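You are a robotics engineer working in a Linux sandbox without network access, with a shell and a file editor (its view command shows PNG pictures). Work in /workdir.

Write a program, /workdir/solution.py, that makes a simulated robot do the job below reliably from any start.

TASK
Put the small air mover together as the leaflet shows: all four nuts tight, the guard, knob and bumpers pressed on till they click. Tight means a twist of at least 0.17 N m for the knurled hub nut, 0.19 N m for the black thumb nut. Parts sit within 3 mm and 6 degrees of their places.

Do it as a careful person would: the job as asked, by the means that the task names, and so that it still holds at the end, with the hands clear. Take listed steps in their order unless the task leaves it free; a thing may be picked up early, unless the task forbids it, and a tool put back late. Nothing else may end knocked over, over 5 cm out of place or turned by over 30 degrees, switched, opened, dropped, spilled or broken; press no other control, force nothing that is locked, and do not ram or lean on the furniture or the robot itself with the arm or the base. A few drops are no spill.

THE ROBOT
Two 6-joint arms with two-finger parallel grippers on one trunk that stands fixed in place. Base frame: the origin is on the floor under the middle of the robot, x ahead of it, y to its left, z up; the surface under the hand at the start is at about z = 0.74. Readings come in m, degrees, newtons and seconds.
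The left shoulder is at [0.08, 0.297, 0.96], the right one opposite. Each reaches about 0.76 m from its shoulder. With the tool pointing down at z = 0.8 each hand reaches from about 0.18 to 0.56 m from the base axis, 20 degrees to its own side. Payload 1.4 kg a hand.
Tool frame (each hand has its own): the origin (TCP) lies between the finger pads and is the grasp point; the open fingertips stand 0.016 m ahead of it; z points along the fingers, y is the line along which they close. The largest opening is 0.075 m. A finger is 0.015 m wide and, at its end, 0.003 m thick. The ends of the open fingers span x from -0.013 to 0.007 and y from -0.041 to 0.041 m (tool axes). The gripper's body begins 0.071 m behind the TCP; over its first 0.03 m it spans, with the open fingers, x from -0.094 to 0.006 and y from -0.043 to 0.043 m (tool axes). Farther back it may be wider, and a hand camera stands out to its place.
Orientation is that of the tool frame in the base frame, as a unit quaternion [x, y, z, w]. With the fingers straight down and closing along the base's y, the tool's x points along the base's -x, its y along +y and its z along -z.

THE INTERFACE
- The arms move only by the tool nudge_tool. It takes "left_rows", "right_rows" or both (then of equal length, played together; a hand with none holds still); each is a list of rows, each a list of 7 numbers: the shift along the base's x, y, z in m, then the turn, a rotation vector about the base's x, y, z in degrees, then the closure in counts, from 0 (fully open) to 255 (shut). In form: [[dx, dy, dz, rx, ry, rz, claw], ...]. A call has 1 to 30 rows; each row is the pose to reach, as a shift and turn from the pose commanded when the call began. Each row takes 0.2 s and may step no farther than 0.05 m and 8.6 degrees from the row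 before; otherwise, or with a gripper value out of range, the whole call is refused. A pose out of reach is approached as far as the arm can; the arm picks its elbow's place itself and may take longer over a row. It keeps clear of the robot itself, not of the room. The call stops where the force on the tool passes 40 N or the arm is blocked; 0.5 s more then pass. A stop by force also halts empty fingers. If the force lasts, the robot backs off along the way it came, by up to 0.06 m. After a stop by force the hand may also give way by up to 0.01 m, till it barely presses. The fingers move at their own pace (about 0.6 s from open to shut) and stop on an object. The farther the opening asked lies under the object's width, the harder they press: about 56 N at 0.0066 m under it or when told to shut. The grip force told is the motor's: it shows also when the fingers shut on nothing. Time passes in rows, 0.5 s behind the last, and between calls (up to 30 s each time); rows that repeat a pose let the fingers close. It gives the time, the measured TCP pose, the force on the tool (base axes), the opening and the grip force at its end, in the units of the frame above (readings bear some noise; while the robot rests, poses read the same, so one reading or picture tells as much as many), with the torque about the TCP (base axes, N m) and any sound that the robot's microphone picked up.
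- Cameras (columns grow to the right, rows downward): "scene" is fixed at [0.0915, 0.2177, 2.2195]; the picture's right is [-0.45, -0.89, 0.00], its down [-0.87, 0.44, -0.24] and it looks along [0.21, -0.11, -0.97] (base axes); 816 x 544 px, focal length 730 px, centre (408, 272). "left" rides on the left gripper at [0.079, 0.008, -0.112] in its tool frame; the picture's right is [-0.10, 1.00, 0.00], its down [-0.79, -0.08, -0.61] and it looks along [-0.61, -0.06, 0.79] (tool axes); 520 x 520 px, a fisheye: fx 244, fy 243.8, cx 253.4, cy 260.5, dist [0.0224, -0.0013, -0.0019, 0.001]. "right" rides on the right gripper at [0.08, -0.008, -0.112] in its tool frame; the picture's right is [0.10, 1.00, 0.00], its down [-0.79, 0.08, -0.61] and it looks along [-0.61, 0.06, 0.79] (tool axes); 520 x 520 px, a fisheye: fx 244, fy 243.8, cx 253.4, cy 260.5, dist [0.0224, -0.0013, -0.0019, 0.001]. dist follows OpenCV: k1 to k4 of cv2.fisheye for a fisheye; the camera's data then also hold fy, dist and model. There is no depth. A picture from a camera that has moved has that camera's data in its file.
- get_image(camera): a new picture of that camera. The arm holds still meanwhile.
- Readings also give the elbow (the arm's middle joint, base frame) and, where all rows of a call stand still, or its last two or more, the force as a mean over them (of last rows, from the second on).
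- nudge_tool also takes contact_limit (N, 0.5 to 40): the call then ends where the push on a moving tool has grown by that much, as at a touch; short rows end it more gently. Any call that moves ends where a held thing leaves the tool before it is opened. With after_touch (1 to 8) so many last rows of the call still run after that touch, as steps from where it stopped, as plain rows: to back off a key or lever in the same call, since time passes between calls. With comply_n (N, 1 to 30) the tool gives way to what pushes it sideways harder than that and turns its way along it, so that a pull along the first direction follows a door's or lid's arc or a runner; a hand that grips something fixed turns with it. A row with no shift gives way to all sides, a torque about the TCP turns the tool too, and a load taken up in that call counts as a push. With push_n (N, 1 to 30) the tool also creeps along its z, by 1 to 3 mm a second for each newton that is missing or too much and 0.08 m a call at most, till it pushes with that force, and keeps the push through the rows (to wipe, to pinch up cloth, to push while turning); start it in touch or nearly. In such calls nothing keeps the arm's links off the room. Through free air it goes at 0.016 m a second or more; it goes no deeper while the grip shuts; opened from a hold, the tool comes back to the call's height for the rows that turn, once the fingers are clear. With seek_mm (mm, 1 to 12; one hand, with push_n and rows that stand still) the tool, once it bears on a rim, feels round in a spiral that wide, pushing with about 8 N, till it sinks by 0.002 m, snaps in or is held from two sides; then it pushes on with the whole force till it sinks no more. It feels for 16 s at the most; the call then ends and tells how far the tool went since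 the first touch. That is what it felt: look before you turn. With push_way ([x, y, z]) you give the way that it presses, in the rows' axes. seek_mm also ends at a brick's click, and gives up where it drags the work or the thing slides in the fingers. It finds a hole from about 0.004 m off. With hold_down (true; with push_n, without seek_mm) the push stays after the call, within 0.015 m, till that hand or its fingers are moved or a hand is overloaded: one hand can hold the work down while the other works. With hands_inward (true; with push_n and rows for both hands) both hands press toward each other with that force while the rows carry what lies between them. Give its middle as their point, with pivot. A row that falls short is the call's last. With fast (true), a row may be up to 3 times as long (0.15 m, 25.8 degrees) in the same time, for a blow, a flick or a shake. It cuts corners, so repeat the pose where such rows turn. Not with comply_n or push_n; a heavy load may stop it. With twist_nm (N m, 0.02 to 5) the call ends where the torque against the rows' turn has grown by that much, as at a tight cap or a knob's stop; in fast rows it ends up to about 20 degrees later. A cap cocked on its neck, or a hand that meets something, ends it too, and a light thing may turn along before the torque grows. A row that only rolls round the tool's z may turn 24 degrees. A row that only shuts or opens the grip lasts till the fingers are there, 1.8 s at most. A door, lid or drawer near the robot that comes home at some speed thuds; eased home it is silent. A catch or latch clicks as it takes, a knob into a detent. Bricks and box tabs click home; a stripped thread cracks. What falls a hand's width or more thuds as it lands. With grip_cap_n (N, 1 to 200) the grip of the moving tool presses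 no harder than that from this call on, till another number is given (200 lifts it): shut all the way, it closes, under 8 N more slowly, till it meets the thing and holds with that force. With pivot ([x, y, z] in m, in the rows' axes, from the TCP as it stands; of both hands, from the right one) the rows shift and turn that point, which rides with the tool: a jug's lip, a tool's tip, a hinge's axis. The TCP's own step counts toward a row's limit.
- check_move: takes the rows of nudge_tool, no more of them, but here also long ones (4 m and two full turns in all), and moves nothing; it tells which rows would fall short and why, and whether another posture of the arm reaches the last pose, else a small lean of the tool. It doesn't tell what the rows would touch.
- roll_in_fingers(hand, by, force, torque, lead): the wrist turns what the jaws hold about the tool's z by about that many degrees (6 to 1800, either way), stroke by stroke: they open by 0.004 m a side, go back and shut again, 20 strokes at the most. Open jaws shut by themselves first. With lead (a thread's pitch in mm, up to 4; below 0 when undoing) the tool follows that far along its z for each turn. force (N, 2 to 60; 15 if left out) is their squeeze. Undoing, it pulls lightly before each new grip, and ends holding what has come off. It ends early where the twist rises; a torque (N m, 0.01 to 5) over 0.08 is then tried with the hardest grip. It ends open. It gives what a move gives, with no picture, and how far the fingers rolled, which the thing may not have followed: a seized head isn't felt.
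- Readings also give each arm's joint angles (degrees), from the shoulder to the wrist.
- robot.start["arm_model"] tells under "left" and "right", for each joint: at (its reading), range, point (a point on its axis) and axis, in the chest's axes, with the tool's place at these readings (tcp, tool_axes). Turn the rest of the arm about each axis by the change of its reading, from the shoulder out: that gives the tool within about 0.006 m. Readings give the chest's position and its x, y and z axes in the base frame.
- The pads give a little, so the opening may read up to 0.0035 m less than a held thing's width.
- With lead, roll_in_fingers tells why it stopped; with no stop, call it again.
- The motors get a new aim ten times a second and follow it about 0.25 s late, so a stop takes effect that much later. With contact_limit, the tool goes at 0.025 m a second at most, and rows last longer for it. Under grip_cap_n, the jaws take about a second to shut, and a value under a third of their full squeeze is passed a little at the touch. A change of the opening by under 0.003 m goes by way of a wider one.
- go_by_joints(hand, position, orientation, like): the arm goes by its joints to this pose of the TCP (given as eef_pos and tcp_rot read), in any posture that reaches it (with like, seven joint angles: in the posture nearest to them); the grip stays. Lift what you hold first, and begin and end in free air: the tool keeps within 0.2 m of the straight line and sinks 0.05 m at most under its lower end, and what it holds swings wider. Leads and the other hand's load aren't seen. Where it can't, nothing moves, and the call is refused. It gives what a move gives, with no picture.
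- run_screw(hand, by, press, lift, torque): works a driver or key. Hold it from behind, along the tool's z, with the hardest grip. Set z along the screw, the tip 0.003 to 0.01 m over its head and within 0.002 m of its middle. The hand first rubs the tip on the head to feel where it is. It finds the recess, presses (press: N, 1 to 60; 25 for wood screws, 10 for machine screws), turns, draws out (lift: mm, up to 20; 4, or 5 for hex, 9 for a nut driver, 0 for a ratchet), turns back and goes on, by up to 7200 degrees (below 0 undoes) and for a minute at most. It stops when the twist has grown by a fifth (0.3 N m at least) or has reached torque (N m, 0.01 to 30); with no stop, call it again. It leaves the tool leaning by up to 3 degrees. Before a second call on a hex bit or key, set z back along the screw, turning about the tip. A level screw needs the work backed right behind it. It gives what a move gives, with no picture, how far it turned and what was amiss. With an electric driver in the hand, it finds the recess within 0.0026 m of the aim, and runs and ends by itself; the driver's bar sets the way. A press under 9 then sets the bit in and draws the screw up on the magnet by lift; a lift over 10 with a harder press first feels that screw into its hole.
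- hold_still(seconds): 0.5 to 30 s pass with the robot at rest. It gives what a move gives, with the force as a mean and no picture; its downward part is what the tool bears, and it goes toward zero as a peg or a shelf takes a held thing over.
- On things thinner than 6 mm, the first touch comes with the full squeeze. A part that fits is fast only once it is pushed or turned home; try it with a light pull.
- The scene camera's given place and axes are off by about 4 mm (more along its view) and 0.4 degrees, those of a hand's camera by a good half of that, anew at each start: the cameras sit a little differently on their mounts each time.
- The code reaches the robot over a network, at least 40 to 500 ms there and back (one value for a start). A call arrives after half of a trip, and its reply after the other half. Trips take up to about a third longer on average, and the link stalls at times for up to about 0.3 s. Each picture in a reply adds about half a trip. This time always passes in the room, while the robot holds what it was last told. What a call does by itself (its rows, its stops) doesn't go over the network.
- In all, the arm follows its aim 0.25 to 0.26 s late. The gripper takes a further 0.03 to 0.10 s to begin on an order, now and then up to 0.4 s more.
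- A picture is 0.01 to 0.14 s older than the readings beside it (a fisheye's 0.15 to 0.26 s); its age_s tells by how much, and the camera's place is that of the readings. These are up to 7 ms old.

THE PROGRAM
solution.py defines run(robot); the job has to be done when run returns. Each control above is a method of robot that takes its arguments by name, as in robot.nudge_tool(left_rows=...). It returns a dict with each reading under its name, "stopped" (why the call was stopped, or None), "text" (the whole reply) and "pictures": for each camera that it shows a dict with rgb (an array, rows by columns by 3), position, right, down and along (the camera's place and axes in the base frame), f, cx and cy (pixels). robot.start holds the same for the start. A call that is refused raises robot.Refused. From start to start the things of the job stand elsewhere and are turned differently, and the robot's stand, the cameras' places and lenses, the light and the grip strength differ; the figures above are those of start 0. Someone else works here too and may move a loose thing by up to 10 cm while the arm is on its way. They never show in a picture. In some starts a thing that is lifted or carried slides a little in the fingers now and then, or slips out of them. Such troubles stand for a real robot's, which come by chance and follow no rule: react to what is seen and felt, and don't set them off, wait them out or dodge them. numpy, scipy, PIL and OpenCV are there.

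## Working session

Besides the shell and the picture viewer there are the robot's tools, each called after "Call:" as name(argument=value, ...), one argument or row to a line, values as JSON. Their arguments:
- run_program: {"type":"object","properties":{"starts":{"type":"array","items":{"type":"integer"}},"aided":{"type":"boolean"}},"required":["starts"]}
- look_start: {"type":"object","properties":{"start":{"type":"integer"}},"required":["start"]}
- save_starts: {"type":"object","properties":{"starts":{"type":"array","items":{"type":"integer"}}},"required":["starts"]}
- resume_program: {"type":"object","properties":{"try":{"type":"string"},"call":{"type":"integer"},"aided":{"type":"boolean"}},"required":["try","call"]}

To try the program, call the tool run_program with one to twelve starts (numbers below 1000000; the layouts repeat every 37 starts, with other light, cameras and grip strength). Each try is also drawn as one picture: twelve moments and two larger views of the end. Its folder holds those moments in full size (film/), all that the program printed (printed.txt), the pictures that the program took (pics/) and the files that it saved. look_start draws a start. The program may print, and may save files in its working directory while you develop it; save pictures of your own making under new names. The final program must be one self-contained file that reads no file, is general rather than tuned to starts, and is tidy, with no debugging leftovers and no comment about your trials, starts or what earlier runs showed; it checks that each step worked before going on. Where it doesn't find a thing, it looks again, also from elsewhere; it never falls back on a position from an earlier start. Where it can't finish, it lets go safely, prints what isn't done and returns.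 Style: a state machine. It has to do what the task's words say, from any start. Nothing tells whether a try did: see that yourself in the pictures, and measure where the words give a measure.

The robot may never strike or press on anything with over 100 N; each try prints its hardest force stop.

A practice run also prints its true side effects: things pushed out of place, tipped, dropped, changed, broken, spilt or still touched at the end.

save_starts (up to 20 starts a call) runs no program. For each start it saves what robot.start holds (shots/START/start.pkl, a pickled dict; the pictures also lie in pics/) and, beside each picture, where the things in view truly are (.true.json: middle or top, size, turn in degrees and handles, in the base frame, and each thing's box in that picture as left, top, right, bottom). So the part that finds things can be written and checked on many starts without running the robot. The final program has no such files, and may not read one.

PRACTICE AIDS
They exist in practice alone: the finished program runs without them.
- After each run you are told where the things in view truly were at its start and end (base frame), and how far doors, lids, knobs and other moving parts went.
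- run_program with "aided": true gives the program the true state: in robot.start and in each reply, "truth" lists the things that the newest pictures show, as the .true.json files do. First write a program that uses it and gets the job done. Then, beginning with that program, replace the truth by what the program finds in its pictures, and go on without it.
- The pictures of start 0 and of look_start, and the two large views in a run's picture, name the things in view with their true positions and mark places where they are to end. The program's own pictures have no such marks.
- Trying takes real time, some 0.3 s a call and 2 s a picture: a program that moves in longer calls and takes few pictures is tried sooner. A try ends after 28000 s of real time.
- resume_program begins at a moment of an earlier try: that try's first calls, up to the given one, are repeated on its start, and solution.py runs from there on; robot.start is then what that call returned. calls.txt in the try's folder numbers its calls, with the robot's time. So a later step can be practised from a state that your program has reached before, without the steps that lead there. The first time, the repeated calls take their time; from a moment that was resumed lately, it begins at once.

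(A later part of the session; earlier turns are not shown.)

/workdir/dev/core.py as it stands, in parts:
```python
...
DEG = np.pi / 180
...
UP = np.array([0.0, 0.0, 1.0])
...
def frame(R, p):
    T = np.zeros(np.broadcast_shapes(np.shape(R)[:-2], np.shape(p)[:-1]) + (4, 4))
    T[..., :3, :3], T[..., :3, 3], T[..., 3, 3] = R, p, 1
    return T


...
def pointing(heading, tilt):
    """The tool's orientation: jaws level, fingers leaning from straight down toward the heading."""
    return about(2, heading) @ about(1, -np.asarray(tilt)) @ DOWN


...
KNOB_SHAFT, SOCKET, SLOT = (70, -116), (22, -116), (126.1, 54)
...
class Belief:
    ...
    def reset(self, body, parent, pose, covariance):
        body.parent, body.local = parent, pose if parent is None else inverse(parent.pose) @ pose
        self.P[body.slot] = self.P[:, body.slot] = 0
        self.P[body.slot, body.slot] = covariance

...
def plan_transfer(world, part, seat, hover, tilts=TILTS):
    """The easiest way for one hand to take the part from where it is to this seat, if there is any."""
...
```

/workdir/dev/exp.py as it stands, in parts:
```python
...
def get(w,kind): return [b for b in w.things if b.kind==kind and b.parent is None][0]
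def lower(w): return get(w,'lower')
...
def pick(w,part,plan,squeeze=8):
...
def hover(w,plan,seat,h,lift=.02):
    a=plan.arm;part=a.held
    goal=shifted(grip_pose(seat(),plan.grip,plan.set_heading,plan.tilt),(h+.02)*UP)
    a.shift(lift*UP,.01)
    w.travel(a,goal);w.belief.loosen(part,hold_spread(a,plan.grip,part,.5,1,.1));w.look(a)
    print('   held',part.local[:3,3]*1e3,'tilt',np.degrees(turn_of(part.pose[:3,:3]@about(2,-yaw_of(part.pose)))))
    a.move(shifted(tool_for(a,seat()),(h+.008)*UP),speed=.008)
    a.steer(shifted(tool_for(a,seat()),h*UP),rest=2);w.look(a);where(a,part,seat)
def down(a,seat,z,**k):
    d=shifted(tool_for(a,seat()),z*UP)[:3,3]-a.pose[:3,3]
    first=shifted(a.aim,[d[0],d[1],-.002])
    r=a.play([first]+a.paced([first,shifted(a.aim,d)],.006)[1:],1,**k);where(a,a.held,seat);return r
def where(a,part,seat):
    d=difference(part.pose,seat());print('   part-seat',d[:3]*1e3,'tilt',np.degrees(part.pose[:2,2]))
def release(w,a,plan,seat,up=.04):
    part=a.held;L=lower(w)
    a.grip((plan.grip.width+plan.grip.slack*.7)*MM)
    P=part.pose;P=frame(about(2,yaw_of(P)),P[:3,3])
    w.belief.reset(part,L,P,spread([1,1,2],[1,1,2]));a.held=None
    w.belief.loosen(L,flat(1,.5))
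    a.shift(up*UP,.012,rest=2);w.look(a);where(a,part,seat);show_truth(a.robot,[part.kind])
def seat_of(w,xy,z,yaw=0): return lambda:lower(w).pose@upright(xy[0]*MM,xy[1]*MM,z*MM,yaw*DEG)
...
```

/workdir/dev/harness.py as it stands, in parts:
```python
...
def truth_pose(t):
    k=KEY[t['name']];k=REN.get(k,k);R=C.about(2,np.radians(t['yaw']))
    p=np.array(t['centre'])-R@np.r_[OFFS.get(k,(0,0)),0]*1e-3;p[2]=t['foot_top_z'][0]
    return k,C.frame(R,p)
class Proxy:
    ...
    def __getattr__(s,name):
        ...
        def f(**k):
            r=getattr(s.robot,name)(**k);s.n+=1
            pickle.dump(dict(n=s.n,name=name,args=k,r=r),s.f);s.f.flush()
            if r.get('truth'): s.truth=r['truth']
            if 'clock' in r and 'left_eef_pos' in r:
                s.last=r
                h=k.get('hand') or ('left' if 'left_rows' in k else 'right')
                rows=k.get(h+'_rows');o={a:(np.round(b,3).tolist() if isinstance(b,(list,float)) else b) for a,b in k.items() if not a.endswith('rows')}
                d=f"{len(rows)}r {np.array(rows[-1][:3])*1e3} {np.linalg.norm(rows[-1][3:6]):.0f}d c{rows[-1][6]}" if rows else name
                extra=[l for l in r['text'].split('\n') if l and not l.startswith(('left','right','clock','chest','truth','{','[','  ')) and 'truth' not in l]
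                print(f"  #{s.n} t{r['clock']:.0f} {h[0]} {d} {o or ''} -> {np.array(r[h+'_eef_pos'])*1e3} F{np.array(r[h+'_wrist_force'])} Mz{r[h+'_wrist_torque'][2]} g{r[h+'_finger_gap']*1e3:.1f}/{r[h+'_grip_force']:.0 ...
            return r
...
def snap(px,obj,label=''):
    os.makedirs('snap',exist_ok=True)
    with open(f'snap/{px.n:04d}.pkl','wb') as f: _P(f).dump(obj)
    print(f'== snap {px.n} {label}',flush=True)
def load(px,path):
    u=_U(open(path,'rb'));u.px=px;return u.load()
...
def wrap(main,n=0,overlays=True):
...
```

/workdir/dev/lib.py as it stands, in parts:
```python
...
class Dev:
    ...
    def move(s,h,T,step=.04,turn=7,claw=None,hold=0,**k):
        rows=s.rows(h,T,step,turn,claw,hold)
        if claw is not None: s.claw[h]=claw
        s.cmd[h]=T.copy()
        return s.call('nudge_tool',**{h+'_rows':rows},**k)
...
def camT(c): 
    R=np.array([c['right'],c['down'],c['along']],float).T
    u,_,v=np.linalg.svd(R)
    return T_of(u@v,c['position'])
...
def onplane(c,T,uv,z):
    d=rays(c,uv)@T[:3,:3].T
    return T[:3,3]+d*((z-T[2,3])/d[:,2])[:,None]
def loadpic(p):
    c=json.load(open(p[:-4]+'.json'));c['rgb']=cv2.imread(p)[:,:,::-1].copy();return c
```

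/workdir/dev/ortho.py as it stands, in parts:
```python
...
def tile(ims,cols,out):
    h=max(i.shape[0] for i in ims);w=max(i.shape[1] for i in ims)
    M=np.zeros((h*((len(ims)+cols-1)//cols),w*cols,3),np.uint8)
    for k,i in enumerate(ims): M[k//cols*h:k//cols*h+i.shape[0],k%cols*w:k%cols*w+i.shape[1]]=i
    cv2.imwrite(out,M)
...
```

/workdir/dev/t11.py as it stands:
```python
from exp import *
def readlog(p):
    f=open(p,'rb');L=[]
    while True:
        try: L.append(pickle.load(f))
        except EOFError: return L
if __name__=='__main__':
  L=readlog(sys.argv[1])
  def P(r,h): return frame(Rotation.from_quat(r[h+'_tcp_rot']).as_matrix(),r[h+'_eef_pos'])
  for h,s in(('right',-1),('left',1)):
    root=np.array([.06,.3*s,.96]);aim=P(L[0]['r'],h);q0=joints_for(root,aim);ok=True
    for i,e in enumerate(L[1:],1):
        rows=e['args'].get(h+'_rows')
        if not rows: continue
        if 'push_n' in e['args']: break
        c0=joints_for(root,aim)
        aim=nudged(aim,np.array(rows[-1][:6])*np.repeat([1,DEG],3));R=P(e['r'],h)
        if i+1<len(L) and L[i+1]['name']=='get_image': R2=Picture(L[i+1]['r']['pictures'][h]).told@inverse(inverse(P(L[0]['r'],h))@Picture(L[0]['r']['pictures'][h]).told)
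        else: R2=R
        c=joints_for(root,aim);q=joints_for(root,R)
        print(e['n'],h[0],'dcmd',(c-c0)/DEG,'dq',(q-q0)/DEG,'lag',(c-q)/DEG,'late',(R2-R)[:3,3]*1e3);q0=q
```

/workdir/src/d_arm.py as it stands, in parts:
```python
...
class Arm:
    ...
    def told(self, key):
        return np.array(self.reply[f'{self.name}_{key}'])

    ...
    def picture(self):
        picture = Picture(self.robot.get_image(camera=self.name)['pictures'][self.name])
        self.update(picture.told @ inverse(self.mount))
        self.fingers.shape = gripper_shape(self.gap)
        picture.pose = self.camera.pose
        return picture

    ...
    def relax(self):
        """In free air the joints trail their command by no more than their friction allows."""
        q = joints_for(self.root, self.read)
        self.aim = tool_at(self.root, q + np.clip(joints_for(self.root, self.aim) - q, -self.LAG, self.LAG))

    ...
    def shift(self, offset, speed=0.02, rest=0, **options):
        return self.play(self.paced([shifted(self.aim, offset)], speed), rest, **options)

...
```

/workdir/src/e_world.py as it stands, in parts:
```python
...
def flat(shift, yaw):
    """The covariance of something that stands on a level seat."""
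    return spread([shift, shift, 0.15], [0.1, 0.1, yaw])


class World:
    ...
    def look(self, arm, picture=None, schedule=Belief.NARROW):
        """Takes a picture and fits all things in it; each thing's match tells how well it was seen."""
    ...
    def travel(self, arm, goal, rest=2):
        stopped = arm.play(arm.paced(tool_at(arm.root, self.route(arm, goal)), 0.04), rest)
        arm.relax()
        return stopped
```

```bash
cd /workdir/runs/011_start1; cut -c1-260 out.txt
```

```text
  #182 look r fin0.68/37 low0.76/481 mot0.00/13 imp0.80/163 upp0.04/267 hub0.33/42
  #183 t368 r 4r [1.29 1.07 1.65] 21d c139.0  -> [404.8 -50.2 835. ] F[ 5.1  3.2 -1.2] Mz-0.05 g34.0/0  
  #184 t369 r 1r [0. 0. 0.] 0d c255.0 {'grip_cap_n': 15} -> [406.8 -48.4 835.3] F[ 4.7  5.1 -0.4] Mz0.0 g22.4/15  
  #185 t372 r 10r [ 1.56 -1.58  2.61] 160d c255.0 {'twist_nm': 0.15, 'fast': True} -> [407.6 -49.1 837.3] F[4.8 2.  0. ] Mz0.03 g22.1/12  
   M [ 0.06 -0.02  0.03] heading -95.66270158555167
  #186 t373 r 1r [0. 0. 0.] 0d c139.0  -> [406.6 -49.1 837. ] F[ 6.   2.9 -1.7] Mz0.05 g33.9/0  
  #187 t376 r 11r [-2.53  0.92 -4.71] 160d c139.0 {'fast': True} -> [405.1 -51.8 832.5] F[ 4.7  3.6 -1. ] Mz-0.01 g33.9/0  
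  #188 t378 r 1r [0. 0. 0.] 0d c255.0 {'grip_cap_n': 15} -> [406.2 -48.6 833. ] F[-2.9 -2.7 -0.4] Mz-0.04 g22.6/14  
  #189 t381 r 10r [ 1.95 -1.31  3.18] 160d c255.0 {'twist_nm': 0.15, 'fast': True} -> [406.8 -49.6 835.5] F[ 4.8  2.8 -0.4] Mz0.06 g22.6/13  
   M [0.04 0.04 0.06] heading -96.38026505617191
  #190 t382 r 1r [0. 0. 0.] 0d c139.0  -> [406.3 -50.3 835.8] F[ 1.2  1.3 -2. ] Mz0.04 g34.8/0  
  #191 t385 r 11r [-1.97  1.3  -3.9 ] 160d c139.0 {'fast': True} -> [405.2 -51.4 832. ] F[ 3.5  4.  -0.8] Mz-0.03 g34.8/0  
  #192 t387 r 1r [0. 0. 0.] 0d c255.0 {'grip_cap_n': 15} -> [405.7 -48.7 832.1] F[-4.7 -4.8  0.2] Mz-0.02 g22.9/14  
  #193 t390 r 10r [ 1.97 -1.3   3.2 ] 160d c255.0 {'twist_nm': 0.15, 'fast': True} -> [407.3 -49.6 834.4] F[5.1 3.3 0.4] Mz0.01 g22.5/13  
   M [0.07 0.   0.01] heading -96.47255654235411
  #194 t391 r 1r [0. 0. 0.] 0d c139.0  -> [406.4 -50.2 834.4] F[ 0.7  0.1 -3.4] Mz0.05 g34.5/0  
  #195 t394 r 11r [-1.97  1.3  -3.9 ] 160d c139.0 {'fast': True} -> [405.3 -50.8 831.4] F[ 4.8  3.4 -0.5] Mz-0.04 g34.5/0  
  #196 t395 r 1r [0. 0. 0.] 0d c255.0 {'grip_cap_n': 15} -> [406.7 -49.3 831.5] F[ 5.1  3.7 -1.4] Mz-0.04 g23.1/14  
  #197 t398 r 10r [ 1.97 -1.3   3.2 ] 160d c255.0 {'twist_nm': 0.15, 'fast': True} -> [406.5 -49.2 833.5] F[4.7 2.9 0.1] Mz0.07 g22.5/13  
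   M [0.08 0.   0.07] heading -96.22560927221858
  #198 t399 r 1r [0. 0. 0.] 0d c139.0  -> [406.3 -49.6 833.4] F[-0.3  0.9 -2.4] Mz0.04 g33.7/0  
  #199 t402 r 11r [-1.97  1.3  -3.9 ] 160d c139.0 {'fast': True} -> [404.3 -52.7 830.7] F[ 5.4  3.5 -0.6] Mz-0.04 g33.7/0  
  #200 t404 r 1r [0. 0. 0.] 0d c255.0 {'grip_cap_n': 15} -> [406.2 -49.1 831. ] F[-3.7 -4.7  0.5] Mz-0.08 g22.8/15  
  #201 t407 r 10r [ 1.97 -1.3   3.2 ] 160d c255.0 {'twist_nm': 0.15, 'fast': True} -> [407.  -48.8 832.9] F[ 4.1  3.6 -0.3] Mz0.07 g22.9/16  
   M [ 0.07 -0.16  0.07] heading -98.06295325296591
  #202 t408 r 1r [0. 0. 0.] 0d c139.0  -> [406.6 -48.9 833. ] F[ 1.7  0.4 -2.2] Mz0.04 g34.2/0  
  #203 t411 r 11r [-1.97  1.31 -3.9 ] 160d c139.0 {'fast': True} -> [404.8 -52.1 830.2] F[ 3.   4.5 -0.4] Mz-0.05 g34.2/0  
  #204 t412 r 1r [0. 0. 0.] 0d c255.0 {'grip_cap_n': 15} -> [406.  -49.3 830. ] F[5.  5.3 0.4] Mz0.03 g23.9/13  
  #205 t416 r 10r [ 1.97 -1.3   3.2 ] 160d c255.0 {'twist_nm': 0.15, 'fast': True} -> [407.8 -49.1 833. ] F[ 3.3  2.1 -2.4] Mz0.16 g22.9/13  
   M [ 0.08 -0.06  0.16] heading -99.30227656607826
  #206 t417 r 1r [0. 0. 0.] 0d c139.0  -> [407.  -49.2 833.2] F[ 4.8  2.  -1.2] Mz0.02 g33.9/0  
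  #207 t420 r 11r [-1.97  1.31 -3.9 ] 160d c139.0 {'fast': True} -> [404.2 -51.7 829.2] F[ 4.2  3.  -0.5] Mz0.0 g33.9/0  
  #208 t422 r 1r [0. 0. 0.] 0d c255.0 {'grip_cap_n': 15} -> [406.3 -49.  830. ] F[ 0.4 -0.1 -0.4] Mz-0.1 g23.6/15  
  #209 t423 r 10r [ 1.97 -1.3   3.2 ] 160d c255.0 {'twist_nm': 0.15, 'fast': True} -> [406.1 -48.  830.9] F[4.2 4.1 2.4] Mz-0.08 g22.9/17 STOP stopped in row 4 (right hand): the torque grew by the amount asked; the commanded pose is now the measured one stoppe
   M [-0.04 -0.09 -0.08] heading 52.43113777765792
  #210 t424 r 1r [0. 0. 0.] 0d c139.0  -> [406.6 -48.1 830.7] F[-0.1 -0.3  0.8] Mz-0.05 g33.7/0  
  TRUTH lower [408.89 -54.28 740.  ] yaw -89 ; motor [ 0.72 -0.2  21.  ] yaw-1 tilt0 ; impeller [ 0.72  0.1  49.  ] yaw19 tilt0 ; hub nut [ 0.72  0.1  72.  ] yaw-104 tilt0
== snap 211 snug
  #212 t425 r 2r [-1.37 -1.39  0.72] 8d c139.0  -> [402.8 -51.2 829.2] F[ 3.   2.2 -1.4] Mz-0.05 g33.7/0  
  #213 t427 r 1r [0. 0. 0.] 0d c255.0 {'grip_cap_n': 15} -> [405.3 -49.5 829.6] F[ 0.9  0.2 -0.1] Mz-0.01 g22.1/14  
  #214 t428 r 4r [ 0.05 -0.03  0.04] 4d c255.0  -> [405.6 -50.3 829.8] F[-5.7 -4.8  0.3] Mz0.24 g22.0/15  
   cap 15 M 0.24 lag 4.143695370482213
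  #215 t430 r 4r [ 0.05 -0.03  0.05] 4d c255.0  -> [405.9 -49.8 830. ] F[-2.7 -3.5 -0.4] Mz0.27 g22.2/17  
   cap 15 M 0.27 lag 4.176680863335077
  #216 t431 r 4r [ 0.05 -0.03  0.05] 4d c255.0  -> [406.1 -50.4 830.3] F[-4.9 -4.6 -0.6] Mz0.21 g22.7/19  
   cap 15 M 0.21 lag 3.960253184326003
  #217 t433 r 4r [ 0.05 -0.04  0.06] 4d c255.0  -> [406.3 -50.1 830.5] F[-2.  -1.7 -0.8] Mz0.21 g22.9/17  
   cap 15 M 0.21 lag 3.9016144768299226
  #218 t434 r 1r [0. 0. 0.] 0d c139.0  -> [406.1 -49.7 830.9] F[-2.5 -1.3 -1.3] Mz0.03 g34.0/0  
  TRUTH lower [408.89 -54.28 740.  ] yaw -89 ; motor [ 0.72 -0.2  21.  ] yaw-1 tilt0 ; impeller [ 0.72  0.1  49.  ] yaw19 tilt0 ; hub nut [ 0.72  0.1  72.  ] yaw-106 tilt0
  #220 t435 r 1r [0. 0. 0.] 0d c255.0 {'grip_cap_n': 25} -> [406.4 -49.6 831.1] F[-5.6 -4.2 -0.5] Mz0.07 g23.2/22  
  #221 t437 r 4r [ 0.05 -0.04  0.06] 4d c255.0  -> [406.5 -49.3 830.8] F[-5.2 -4.8 -0.4] Mz0.21 g23.3/23  
   cap 25 M 0.21 lag 3.905093990878584
  #222 t438 r 4r [ 0.06 -0.04  0.07] 4d c255.0  -> [406.6 -49.2 830.9] F[-7.4 -5.2  0.2] Mz0.2 g22.9/23  
   cap 25 M 0.2 lag 3.7466933698674145
  #223 t440 r 4r [ 0.06 -0.04  0.07] 4d c255.0  -> [406.7 -49.3 831. ] F[-5.3 -4.3 -0.5] Mz0.15 g22.9/23  
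   cap 25 M 0.15 lag 3.6421369298201687
  #224 t441 r 4r [ 0.06 -0.04  0.08] 4d c255.0  -> [406.6 -49.6 831.2] F[-7.2 -5.6 -0.3] Mz0.14 g23.0/22  
   cap 25 M 0.14 lag 3.092315129847969
  #225 t442 r 1r [0. 0. 0.] 0d c139.0  -> [406.5 -48.6 832.3] F[-2.6 -1.9 -0.6] Mz0.07 g33.8/0  
  TRUTH lower [408.89 -54.28 740.  ] yaw -89 ; motor [ 0.72 -0.2  21.  ] yaw-1 tilt0 ; impeller [ 0.72  0.1  49.  ] yaw19 tilt0 ; hub nut [ 0.72  0.1  72.  ] yaw-107 tilt0
  #227 t443 r 1r [0. 0. 0.] 0d c255.0 {'grip_cap_n': 40} -> [406.6 -49.1 832. ] F[5.1 3.6 0.7] Mz0.02 g22.6/38  
  #228 t445 r 4r [ 0.06 -0.04  0.08] 4d c255.0  -> [407.  -49.5 831.8] F[-6.5 -4.   0.4] Mz0.22 g22.5/37  
   cap 40 M 0.22 lag 4.19770035150502
  #229 t446 r 4r [ 0.06 -0.04  0.09] 4d c255.0  -> [407.3 -49.  831.8] F[-6.4 -4.5 -0.2] Mz0.16 g22.0/35  
   cap 40 M 0.16 lag 3.727216739729165
  #230 t448 r 4r [ 0.06 -0.04  0.09] 4d c255.0  -> [407.6 -48.1 832.2] F[5.6 3.9 2.4] Mz0.07 g21.8/33  
   cap 40 M 0.07 lag 3.063389678113619
  #231 t449 r 4r [ 0.06 -0.04  0.09] 4d c255.0  -> [407.8 -48.6 832.1] F[-6.6 -4.3 -0.1] Mz0.17 g21.4/30  
   cap 40 M 0.17 lag 3.832386135795179
  #232 t450 r 1r [0. 0. 0.] 0d c139.0  -> [406.4 -48.5 832.6] F[-5.3 -3.3 -0.5] Mz0.01 g34.5/0  
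  TRUTH lower [408.89 -54.28 740.  ] yaw -89 ; motor [ 0.72 -0.2  21.  ] yaw-1 tilt0 ; impeller [ 0.72  0.1  49.  ] yaw19 tilt0 ; hub nut [ 0.72  0.1  72.  ] yaw-107 tilt0
  #234 t451 r 1r [0. 0. 0.] 0d c255.0 {'grip_cap_n': 56} -> [407.5 -49.1 833. ] F[-5.7 -3.7  0.5] Mz0.08 g21.6/56  
  #235 t453 r 4r [ 0.06 -0.04  0.1 ] 4d c255.0  -> [408.  -49.1 833.1] F[-7.1 -4.3  0.6] Mz0.39 g21.6/56  
   cap 56 M 0.39 lag 4.917523276482064
  #236 t454 r 4r [ 0.06 -0.04  0.1 ] 4d c255.0  -> [407.9 -49.3 833.1] F[-5.3 -2.7 -0.8] Mz0.45 g21.6/56  
   cap 56 M 0.45 lag 5.472291196144798
  #237 t456 r 4r [ 0.06 -0.04  0.1 ] 4d c255.0  -> [408.2 -49.8 833. ] F[-4.1 -0.9  0.8] Mz0.51 g21.6/56  
   cap 56 M 0.51 lag 5.656556082681516
  #238 t457 r 4r [ 0.06 -0.04  0.1 ] 4d c255.0  -> [408.3 -49.9 833.2] F[5.5 5.2 4.6] Mz0.63 g21.6/56  
   cap 56 M 0.63 lag 5.882527493704244
  #239 t458 r 1r [0. 0. 0.] 0d c139.0  -> [407.  -48.5 833.3] F[-4.2 -2.5 -0.6] Mz0.06 g34.4/0  
  TRUTH lower [408.89 -54.28 740.  ] yaw -89 ; motor [ 0.72 -0.2  21.  ] yaw-1 tilt0 ; impeller [ 0.72  0.1  49.  ] yaw18 tilt0 ; hub nut [ 0.72  0.1  72.  ] yaw-119 tilt0
END calls 240 real 262 cpu 2
```

```bash
cd /workdir/dev; python - <<'E'
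from lib import *
c=loadpic('../shots/1/pics/000_scene.png');print(onplane(c,camT(c),[(283,120),(528,141)],.74))
E
cat >> exp.py <<'E'
def get2(w,k): return [b for b in w.things if b.kind==k][0]
def press(a,seat,step=.003,most=32,n=12):
    for k in range(n):
        a.shift(-step*UP,.004,1);where(a,a.held,seat)
        if 'click' in a.reply['text'] or a.told('wrist_force')[2]>most: break
E
cat > /workdir/solution.py <<'E'
import sys;sys.path.insert(0,'/workdir/dev')
from exp import *
def main(px):
    w,plan=load(px,'/workdir/runs/011_start1/snap/0211.pkl');a=plan.arm
    a.aim=a.read;a.shift(.04*UP,grip_cap_n=200);a.relax()
    w.belief.reset(get2(w,'hub nut'),lower(w),seat_of(w,O,72)(),flat(.5,1))
    w.belief.reset(get(w,'upper'),None,truth_pose(dict(name='upper fan shell',centre=[.544,.198,.771],yaw=-89,foot_top_z=[.74]))[1],flat(3,2))
    w.travel(a,frame(pointing(0,35*DEG),[.6,-.2,.86]));a.move(frame(pointing(0,35*DEG),[.68,-.19,.82]),speed=.015,rest=2);a.picture()
    a.move(frame(pointing(0,35*DEG),[.58,-.2,.88]))
    part=get(w,'knob');seat=seat_of(w,KNOB_SHAFT,33)
    plan=plan_transfer(w,part,seat(),.035);a=plan.arm
    pick(w,part,plan);hover(w,plan,seat,.015);down(a,seat,.004);press(a,seat);w.look(a);where(a,part,seat);release(w,a,plan,seat);snap(px,w,'knob')
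    for kind,xy,z,h,lift in(('capacitor',SOCKET,14,.022,.02),('grille',SLOT,5,.041,.03),('upper',O,42,.022,.02)):
        part=get(w,kind);seat=seat_of(w,xy,z)
        plan=plan_transfer(w,part,seat(),h+.02);a=plan.arm
        pick(w,part,plan);hover(w,plan,seat,h,lift)
        down(a,seat,0);press(a,seat,most=8,n=3)
        w.look(a);where(a,part,seat)
        release(w,a,plan,seat,.05);snap(px,w,kind)
run=wrap(main,211)
E
```

```text
[[ 0.662   0.1956  0.74  ]
 [ 0.6856 -0.2343  0.74  ]]
```

Call:
resume_program(
  try="011_start1",
  call=211,
  aided=true,
)

```text
start 1: the program ran to its end; ended at 564 s after 88 calls; force stops 1, the hardest at 40 N; side effects: none; picture: runs/012_start1/film.png
truly, at the start (base frame, m): lower fan shell middle [0.385, -0.078, 0.792], turned -89.0 degrees; rubber motor mount middle [0.308, 0.101, 0.747], turned -76.0 degrees; rubber motor mount middle [0.271, 0.29, 0.747], turned -141.0 degrees; rubber motor mount middle [0.353, 0.097, 0.747], turned -170.0 degrees; fan motor middle [0.307, -0.321, 0.771], turned -140.0 degrees; white impeller middle [0.521, -0.322, 0.754], turned -103.0 degrees; green capacitor middle [0.352, -0.43, 0.763], turned 79.0 degrees; snout grille middle [0.535, -0.435, 0.784], turned -90.0 degrees; upper fan shell middle [0.476, 0.237, 0.771], turned -90.0 degrees; knurled hub nut middle [0.403, -0.288, 0.747], turned -176.0 degrees; inlet guard middle [0.392, -0.547, 0.753], turned -70.0 degrees; yellow speed knob middle [0.541, 0.059, 0.749], turned -60.0 degrees; black thumb nut middle [0.3, 0.181, 0.748], turned -179.0 degrees; black thumb nut middle [0.593, 0.074, 0.748], turned 66.0 degrees; black thumb nut middle [0.437, 0.084, 0.748], turned -37.0 degrees; rubber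 bumper middle [0.243, 0.154, 0.749], turned -41.0 degrees
truly, at the end (base frame, m): lower fan shell middle [0.385, -0.078, 0.792], turned -89.0 degrees; fan motor middle [0.419, -0.055, 0.792], turned -89.0 degrees; white impeller middle [0.408, -0.056, 0.803], turned -49.0 degrees; green capacitor middle [0.293, -0.079, 0.779], turned 148.0 degrees; snout grille middle [0.465, -0.18, 0.786], turned -89.0 degrees; upper fan shell middle [0.402, -0.077, 0.819], turned -89.0 degrees; knurled hub nut middle [0.409, -0.055, 0.819], turned 169.0 degrees; inlet guard middle [0.392, -0.547, 0.753], turned -70.0 degrees; yellow speed knob middle [0.294, -0.127, 0.783], turned -72.0 degrees; black thumb nut middle [0.3, 0.181, 0.748], turned -179.0 degrees; black thumb nut middle [0.593, 0.074, 0.748], turned 66.0 degrees; black thumb nut middle [0.437, 0.084, 0.748], turned -37.0 degrees; rubber bumper middle [0.243, 0.154, 0.749], turned -41.0 degrees; rubber bumper middle [0.23, -0.046, 0.749], turned -119.0 degrees; air mover leaflet middle [0.768, -0.009, 0.873], turned -87.0 degrees
  TRUTH lower [408.89 -54.28 740.  ] yaw -89 ; upper [ 0.4   2.01 38.  ] yaw-0 tilt4
== snap 299 upper
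END calls 299 real 271 cpu 22
```

```bash
cd /workdir/runs/012_start1; cut -c1-220 out.txt | grep -v "look"
```

```text
  #212 t424 r 4r [ 0.  0. 40.] 0d c139.0 {'grip_cap_n': 200} -> [405.9 -46.8 863.7] F[ 0.4  0.  -2.8] Mz-0.06 g34.0/0  
  #213 t431 r 25r [ 197.63 -151.2     6.89] 145d c139.0  -> [ 601.2 -197.8  874.6] F[ 0.7 -0.6  2.1] Mz0.07 g34.0/0  
  #214 t434 r 10r [ 78.31   7.03 -46.29] 1d c139.0  -> [ 683.9 -191.9  830.9] F[-11.1  -2.6   1. ] Mz0.0 g34.0/0  
  #216 t436 r 5r [-99.95  -8.83  56.71] 0d c139.0  -> [ 578.1 -200.8  879.9] F[ 6.4  1.  -0.4] Mz0.11 g34.0/0  
  #217 t439 r 15r [-311.09 -277.73   74.12] 35d c139.0  -> [ 271.  -479.8  957.3] F[ 3.4 -2.   0.8] Mz-0.03 g34.0/0  
PICK knob left tilt 20.0 hd -50.0 -59.99999999999999 cost 4.03 Grip(spot=(0, 0), tip=4, width=28, slack=14, across=None)
  #218 t444 l 18r [ 263.88 -389.5  -166.43] 75d c112.0  -> [533.5  68.4 795.2] F[ 1.6 -0.8  0.4] Mz0.0 g41.6/0  
  #220 t446 l 3r [  9.79  -3.13 -18.07] 1d c112.0  -> [542.7  65.4 776.8] F[-9.6  4.  -0.2] Mz0.04 g41.6/0  
  #221 t447 l 5r [ -1.33   1.67 -16.69] 0d c112.0  -> [543.   66.9 760.9] F[ 0.5 -0.8  0.8] Mz0.04 g41.6/0  
   off [-1.72  0.09 -0.8 ]
  #223 t450 l 1r [0. 0. 0.] 0d c187.0  -> [543.4  67.7 760.1] F[-6.1  1.7  1.2] Mz0.05 g26.3/55  
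   held [ 5.94 -0.   21.57]
  #224 t451 l 4r [ 0.  0. 20.] 0d c187.0  -> [544.1  67.  773.7] F[-0.3 -0.2 -2.9] Mz0.02 g26.3/55  
  #225 t455 l 14r [-239.4  -177.05   49.08] 10d c187.0  -> [ 302.5 -110.3  829.8] F[0.7 0.1 1.9] Mz-0.04 g26.3/55  
   held [ 6.09  0.07 20.87] tilt [2.1  1.57 0.02]
  #227 t457 l 3r [-2.09 -2.05 -9.51] 3d c187.0  -> [ 299.9 -109.8  815.2] F[ 4.6 -5.3 -0.5] Mz-0.02 g26.3/55  
  #228 t458 l 4r [-0.23 -0.51 -5.25] 0d c187.0  -> [ 301.1 -112.6  814.1] F[ 0.3 -0.2  0.9] Mz-0.04 g26.3/55  
   part-seat [ 1.61 -1.52 19.28] tilt [ 0.36 -0.18]
  #230 t461 l 5r [ -1.68   1.61 -15.29] 0d c187.0  -> [ 298.8 -109.8  799.4] F[-0.8  1.1  1.4] Mz0.02 g26.3/55  
   part-seat [-0.3   1.32  4.24] tilt [ 0.43 -0.28]
  #231 t462 l 3r [ 0.  0. -3.] 0d c187.0  -> [ 298.8 -109.9  797.3] F[0.4 1.2 4.9] Mz-0.03 g26.3/55  
   part-seat [-0.31  1.22  2.18] tilt [ 0.4  -0.35]
  #232 t463 l 3r [ 0.  0. -3.] 0d c187.0  -> [ 298.6 -109.5  795.8] F[-0.3  1.5  6.4] Mz0.0 g26.3/55  heard: snap
   part-seat [-0.51  1.6   0.73] tilt [ 0.4  -0.35]
  #233 t464 l 3r [ 0.  0. -3.] 0d c187.0  -> [ 298.3 -109.7  795. ] F[-3.8  7.4 12.2] Mz0.01 g26.3/55  
   part-seat [-0.83  1.38 -0.05] tilt [ 0.4  -0.34]
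  #234 t466 l 3r [ 0.  0. -3.] 0d c187.0  -> [ 298.6 -109.7  794.3] F[-3.1  5.5 16.6] Mz0.01 g26.3/54  
   part-seat [-0.53  1.38 -0.74] tilt [ 0.4  -0.34]
  #235 t467 l 3r [ 0.  0. -3.] 0d c187.0  -> [ 298.4 -109.5  793.9] F[-3.3  5.9 20.7] Mz0.0 g26.3/55  
   part-seat [-0.75  1.61 -1.18] tilt [ 0.48 -0.48]
  #236 t468 l 3r [ 0.  0. -3.] 0d c187.0  -> [ 298.4 -109.4  793.4] F[-3.8  5.8 25.7] Mz0.01 g26.3/55  
   part-seat [-0.75  1.71 -1.67] tilt [ 0.48 -0.48]
  #237 t469 l 3r [ 0.  0. -3.] 0d c187.0  -> [ 298.2 -108.6  791.3] F[-3.6  7.4 29. ] Mz0.06 g26.3/55  
   part-seat [-0.97  2.45 -3.66] tilt [ 0.55 -0.35]
  #238 t470 l 3r [ 0.  0. -3.] 0d c187.0  -> [ 297.7 -107.9  788.5] F[-3.5  7.7 30.5] Mz0.05 g26.3/55  
   part-seat [-1.49  3.12 -6.38] tilt [ 0.56 -0.35]
  #239 t472 l 3r [ 0.  0. -3.] 0d c187.0  -> [ 297.2 -107.6  787.3] F[-3.7  7.7 35.8] Mz0.07 g26.3/54  
   part-seat [-2.02  3.43 -7.6 ] tilt [ 0.61 -0.49]
   part-seat [ 0.32  2.19 -7.25] tilt [ 0.87 -0.89]
  #241 t473 l 1r [0. 0. 0.] 0d c126.0  -> [ 300.8 -111.8  788.8] F[-2.5  3.4  7.8] Mz0.05 g39.0/2 STOP stopped in row 1 (left hand): the force on the tool passed its limit at 40 N (the readings are from after the stop); 
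  #242 t475 l 7r [ 0.  0. 40.] 0d c126.0  -> [ 299. -109.  819.] F[ 0.1  0.  -2.6] Mz-0.05 g37.5/0  stops so far: 1, the hardest at 40 N
   part-seat [ 2.64 -3.61 -2.66] tilt [-0.06 -0.59]
  TRUTH lower [408.89 -54.28 740.  ] yaw -89 ; knob [  70.7  -116.14   34.  ] yaw17 tilt0
== snap 243 knob
  #244 t481 l 21r [-26.12 569.09 134.74] 86d c126.0  -> [273.9 461.1 956.9] F[3.  2.1 1.1] Mz0.03 g37.5/0  stops so far: 1, the hardest at 40 N
PICK capacitor right tilt 10.0 hd -50.0 20.0 cost 2.62 Grip(spot=(0, 0), tip=23, width=26, slack=14, across=None)
  #245 t483 r 8r [  81.32   44.43 -135.21] 25d c119.0  -> [ 350.8 -433.7  821.8] F[-3.9  1.5  0.8] Mz0.04 g40.1/0  stops so far: 1, the hardest at 40 N
  #247 t485 r 3r [ -0.66   0.57 -16.83] 1d c119.0  -> [ 350.6 -432.4  806.6] F[-0.6 -0.8  2.8] Mz0.03 g40.1/0  stops so far: 1, the hardest at 40 N
  #248 t486 r 6r [  0.22  -0.65 -25.05] 0d c119.0  -> [ 351.4 -434.1  781.6] F[0.4 0.2 2.5] Mz0.06 g40.1/0  stops so far: 1, the hardest at 40 N
   off [-0.63  1.   -0.22]
  #250 t488 r 1r [0. 0. 0.] 0d c194.0  -> [ 351.4 -434.   780.9] F[ 0.5 -1.2  2.6] Mz0.07 g24.6/55  stops so far: 1, the hardest at 40 N
   held [ 5.87 -0.   38.12]
  #251 t489 r 4r [ 0.  0. 20.] 0d c194.0  -> [ 352.3 -434.5  798.3] F[ 0.5 -0.5 -3.2] Mz0.03 g24.6/55  stops so far: 1, the hardest at 40 N
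  #252 t493 r 15r [-63.25 360.4   38.7 ] 70d c194.0  -> [286.4 -73.7 840.2] F[0.1 0.3 1.5] Mz0.0 g24.6/55  stops so far: 1, the hardest at 40 N
   held [ 5.82 -0.13 37.95] tilt [-1.05 -0.45 -0.01]
  #254 t495 r 3r [  1.45   2.78 -13.5 ] 1d c194.0  -> [288.6 -73.5 825.7] F[-0.3  0.   2.4] Mz-0.03 g24.6/55  stops so far: 1, the hardest at 40 N
  #255 t497 r 4r [ 0.52  2.9  -7.35] 0d c194.0  -> [289.1 -70.5 818. ] F[-2.5 -2.8  1.6] Mz0.03 g24.6/55  stops so far: 1, the hardest at 40 N
   part-seat [ 1.16 -1.73 21.75] tilt [-0.14  0.98]
  #257 t499 r 6r [ -0.89   1.17 -21.75] 0d c194.0  -> [287.7 -69.6 798. ] F[-0.7 -0.4  5.8] Mz0.0 g24.6/55  stops so far: 1, the hardest at 40 N
   part-seat [-0.74 -0.06  2.13] tilt [0.24 0.88]
  #258 t501 r 3r [ 0.  0. -3.] 0d c194.0  -> [287.2 -69.7 797. ] F[-1.4 -0.9 13.8] Mz-0.04 g24.6/55  stops so far: 1, the hardest at 40 N
   part-seat [-1.31 -0.15  1.15] tilt [0.35 0.89]
   part-seat [-0.66 -0.46  1.73] tilt [0.32 0.9 ]
  #260 t502 r 1r [0. 0. 0.] 0d c133.0  -> [288.8 -68.2 794.5] F[-1.   0.2  2.1] Mz0.02 g35.5/0  stops so far: 1, the hardest at 40 N
  #261 t505 r 8r [ 0.  0. 50.] 0d c133.0  -> [289.2 -68.3 840.8] F[ 0.1 -0.3 -2.8] Mz0.0 g35.5/0  stops so far: 1, the hardest at 40 N
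   part-seat [0.62 0.31 1.45] tilt [-0.82 -0.75]
  TRUTH lower [408.89 -54.28 740.  ] yaw -89 ; capacitor [  22.69 -116.3    16.  ] yaw-123 tilt0
== snap 262 capacitor
PICK grille right tilt 10.0 hd -0.38057975365670693 0.8693405743284278 cost 1.71 Grip(spot=(0, 0), tip=56, width=4.5, slack=16, across=0)
  #263 t510 r 17r [ 243.77 -371.5    21.68] 20d c185.0  -> [ 533.8 -438.8  866.8] F[-6.7  1.7  0.3] Mz-0.06 g20.3/0  stops so far: 1, the hardest at 40 N
  #265 t512 r 3r [  0.69  -1.07 -19.75] 1d c185.0  -> [ 531.7 -437.6  848.2] F[-0.9 -0.4  1.8] Mz-0.04 g20.3/0  stops so far: 1, the hardest at 40 N
  #266 t514 r 6r [  1.08  -1.46 -26.96] 0d c185.0  -> [ 534.4 -440.   821.1] F[-0.4  0.5  1.3] Mz-0.04 g20.3/0  stops so far: 1, the hardest at 40 N
   off [-1.23  0.68  0.36]
  #268 t515 r 1r [0. 0. 0.] 0d c255.0  -> [ 534.5 -440.   820.7] F[ 7.1 -1.8  6.2] Mz-0.02 g4.1/56  stops so far: 1, the hardest at 40 N
   held [13.17 -0.   71.87]
  #269 t516 r 5r [ 0.  0. 30.] 0d c255.0  -> [ 535.3 -441.1  844. ] F[ 1.2  1.1 -1.9] Mz-0.03 g4.1/56  stops so far: 1, the hardest at 40 N
  #270 t520 r 11r [-71.42 262.24  34.02] 2d c255.0  -> [ 460.6 -179.2  879.9] F[ 6.8  1.8 -0.5] Mz0.05 g4.0/56  stops so far: 1, the hardest at 40 N
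   held [13.11  0.16 72.39] tilt [-0.1   0.46 -0.  ]
  #272 t522 r 3r [  3.15  -0.46 -10.89] 1d c255.0  -> [ 463.5 -179.7  871.9] F[-5.9 -1.  -0.5] Mz0.05 g4.0/56  stops so far: 1, the hardest at 40 N
  #273 t523 r 5r [ 1.97  1.1  -8.73] 0d c255.0  -> [ 467.  -178.8  863.7] F[-4.  -1.2  0.7] Mz0.03 g4.0/56  stops so far: 1, the hardest at 40 N
   part-seat [ 1.32 -0.06 42.6 ] tilt [0.43 0.09]
  #275 t526 r 10r [ -1.58  -0.02 -42.59] 0d c255.0  -> [ 464.8 -178.   824.4] F[1.  0.4 9.1] Mz0.07 g4.0/56  stops so far: 1, the hardest at 40 N
   part-seat [-1.31  0.47  2.84] tilt [0.55 0.03]
  #276 t528 r 3r [ 0.  0. -3.] 0d c255.0  -> [ 464.6 -177.9  823.5] F[ 1.5  0.6 12.5] Mz0.03 g4.0/56  stops so far: 1, the hardest at 40 N
   part-seat [-1.38  0.56  1.92] tilt [0.43 0.03]
   part-seat [-0.43 -0.13  3.69] tilt [0.29 0.01]
  #278 t530 r 1r [0. 0. 0.] 0d c202.0  -> [ 466.1 -178.8  818.2] F[-4.4 -1.7  1.3] Mz0.02 g16.1/0  stops so far: 1, the hardest at 40 N
  #279 t532 r 8r [ 0.  0. 50.] 0d c202.0  -> [ 466.9 -178.8  863.8] F[-0.1 -0.8 -1.9] Mz0.04 g16.1/0  stops so far: 1, the hardest at 40 N
   part-seat [ 1.45 -0.59 -1.26] tilt [0.17 0.66]
  TRUTH lower [408.89 -54.28 740.  ] yaw -89 ; grille [127.68  53.89   7.  ] yaw-0 tilt0
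== snap 280 grille
  #281 t538 r 13r [-196.86 -299.07   95.15] 25d c202.0  -> [ 270.9 -479.2  961.5] F[ 3.  -1.8  1.5] Mz-0.05 g16.1/0  stops so far: 1, the hardest at 40 N
PICK upper left tilt 20.0 hd -18.883727009874605 -19.160749144863964 cost 8.67 Grip(spot=(np.float64(-49.2398933291816), np.float64(17.92185551026505)), tip=49.5, width=5.3, slack=14, across=160)
  #282 t541 l 13r [ 295.28 -188.69 -121.35] 46d c189.0  -> [565.3 271.3 836.8] F[-6.7  0.   0.6] Mz0.06 g19.5/0  stops so far: 1, the hardest at 40 N
  #284 t543 l 3r [  2.51   0.95 -17.53] 0d c189.0  -> [567.9 272.3 820.8] F[-1.1 -0.4  2.8] Mz0.05 g19.5/0  stops so far: 1, the hardest at 40 N
  #285 t544 l 5r [ -0.07  -1.03 -16.39] 0d c189.0  -> [569.  272.4 805.2] F[-1.2 -0.9  2.4] Mz0.03 g19.5/0  stops so far: 1, the hardest at 40 N
   off [-1.09 -1.22 -0.69]
  #287 t546 l 1r [0. 0. 0.] 0d c255.0  -> [568.9 271.2 804.3] F[ 6.  -1.1  6. ] Mz0.04 g4.8/56  stops so far: 1, the hardest at 40 N
   held [ 21.62 -52.4   63.64]
  #288 t547 l 4r [ 0.  0. 20.] 0d c255.0  -> [568.2 271.6 815.3] F[ 0.3 -1.  -5.3] Mz0.02 g4.6/55  stops so far: 1, the hardest at 40 N
  #289 t551 l 14r [-141.2  -264.59   67.97] 3d c255.0  -> [423.3   9.7 893. ] F[0.1 0.7 5.3] Mz-0.13 g4.9/56  stops so far: 1, the hardest at 40 N
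   held [ 23.68 -56.39  58.72] tilt [-1.45  5.7  -0.07]
  #291 t554 l 4r [  0.54  -2.38 -15.45] 5d c255.0  -> [426.3   4.3 877.3] F[-1.1  0.3  1. ] Mz0.05 g5.2/56  stops so far: 1, the hardest at 40 N
  #292 t555 l 5r [ 0.46  0.36 -9.15] 0d c255.0  -> [425.9   5.7 866.1] F[-0.9  0.   0. ] Mz0.11 g4.6/56  stops so far: 1, the hardest at 40 N
   part-seat [-3.24  0.01 20.64] tilt [1.28 0.26]
  #294 t558 l 6r [  2.12  -0.2  -20.23] 0d c255.0  -> [426.9   7.  856.4] F[-3.4  1.2 21.1] Mz0.21 g4.6/56  stops so far: 1, the hardest at 40 N
   part-seat [-1.25  1.75 10.16] tilt [0.97 0.04]
  #295 t559 l 3r [ 0.  0. -3.] 0d c255.0  -> [426.6   7.  855.6] F[-6.4  2.1 24.7] Mz0.22 g4.6/56  stops so far: 1, the hardest at 40 N
   part-seat [-1.4   1.84  9.27] tilt [ 0.84 -0.05]
   part-seat [-1.17  1.39 12.13] tilt [ 0.35 -0.38]
  #297 t562 l 1r [0. 0. 0.] 0d c204.0  -> [428.4   6.4 851.9] F[-2.5 -2.6 18. ] Mz0.1 g14.8/0  stops so far: 1, the hardest at 40 N
  #298 t564 l 8r [ 0.  0. 50.] 0d c204.0  -> [432.1   4.2 888.8] F[-0.3  0.5 -3.4] Mz-0.01 g14.6/0  stops so far: 1, the hardest at 40 N
   part-seat [3.39 2.51 8.98] tilt [-2.92 -1.74]
  TRUTH lower [408.89 -54.28 740.  ] yaw -89 ; upper [ 0.4   2.01 38.  ] yaw-0 tilt4
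== snap 299 upper
END calls 299 real 271 cpu 22
```

```bash
cd /workdir/dev; sed -i "s/and 'truth' not in l\]/and 'truth' not in l and 'stops so far' not in l]/" harness.py; python - <<'E'
from t11 import *
from ortho import tile
L={e['n']:e for e in readlog('../runs/012_start1/log.pkl')}
im=L[215]['r']['pictures']['right']['rgb'][::-1,::-1,::-1]
a=cv2.resize(im[130:390,130:390],None,fx=2.7,fy=2.7,interpolation=cv2.INTER_CUBIC)
k=cv2.resize(L[219]['r']['pictures']['left']['rgb'][160:290,200:330,::-1],None,fx=5.4,fy=5.4,interpolation=cv2.INTER_CUBIC)
o=[cv2.resize(cv2.imread(f'../runs/012_start1/ov/{n}.jpg')[:800,120:920],(702,702),interpolation=cv2.INTER_AREA) for n in(293,299)]
tile([a,k]+o,2,'../v/a.png')
E
```

```text
(no output)
```

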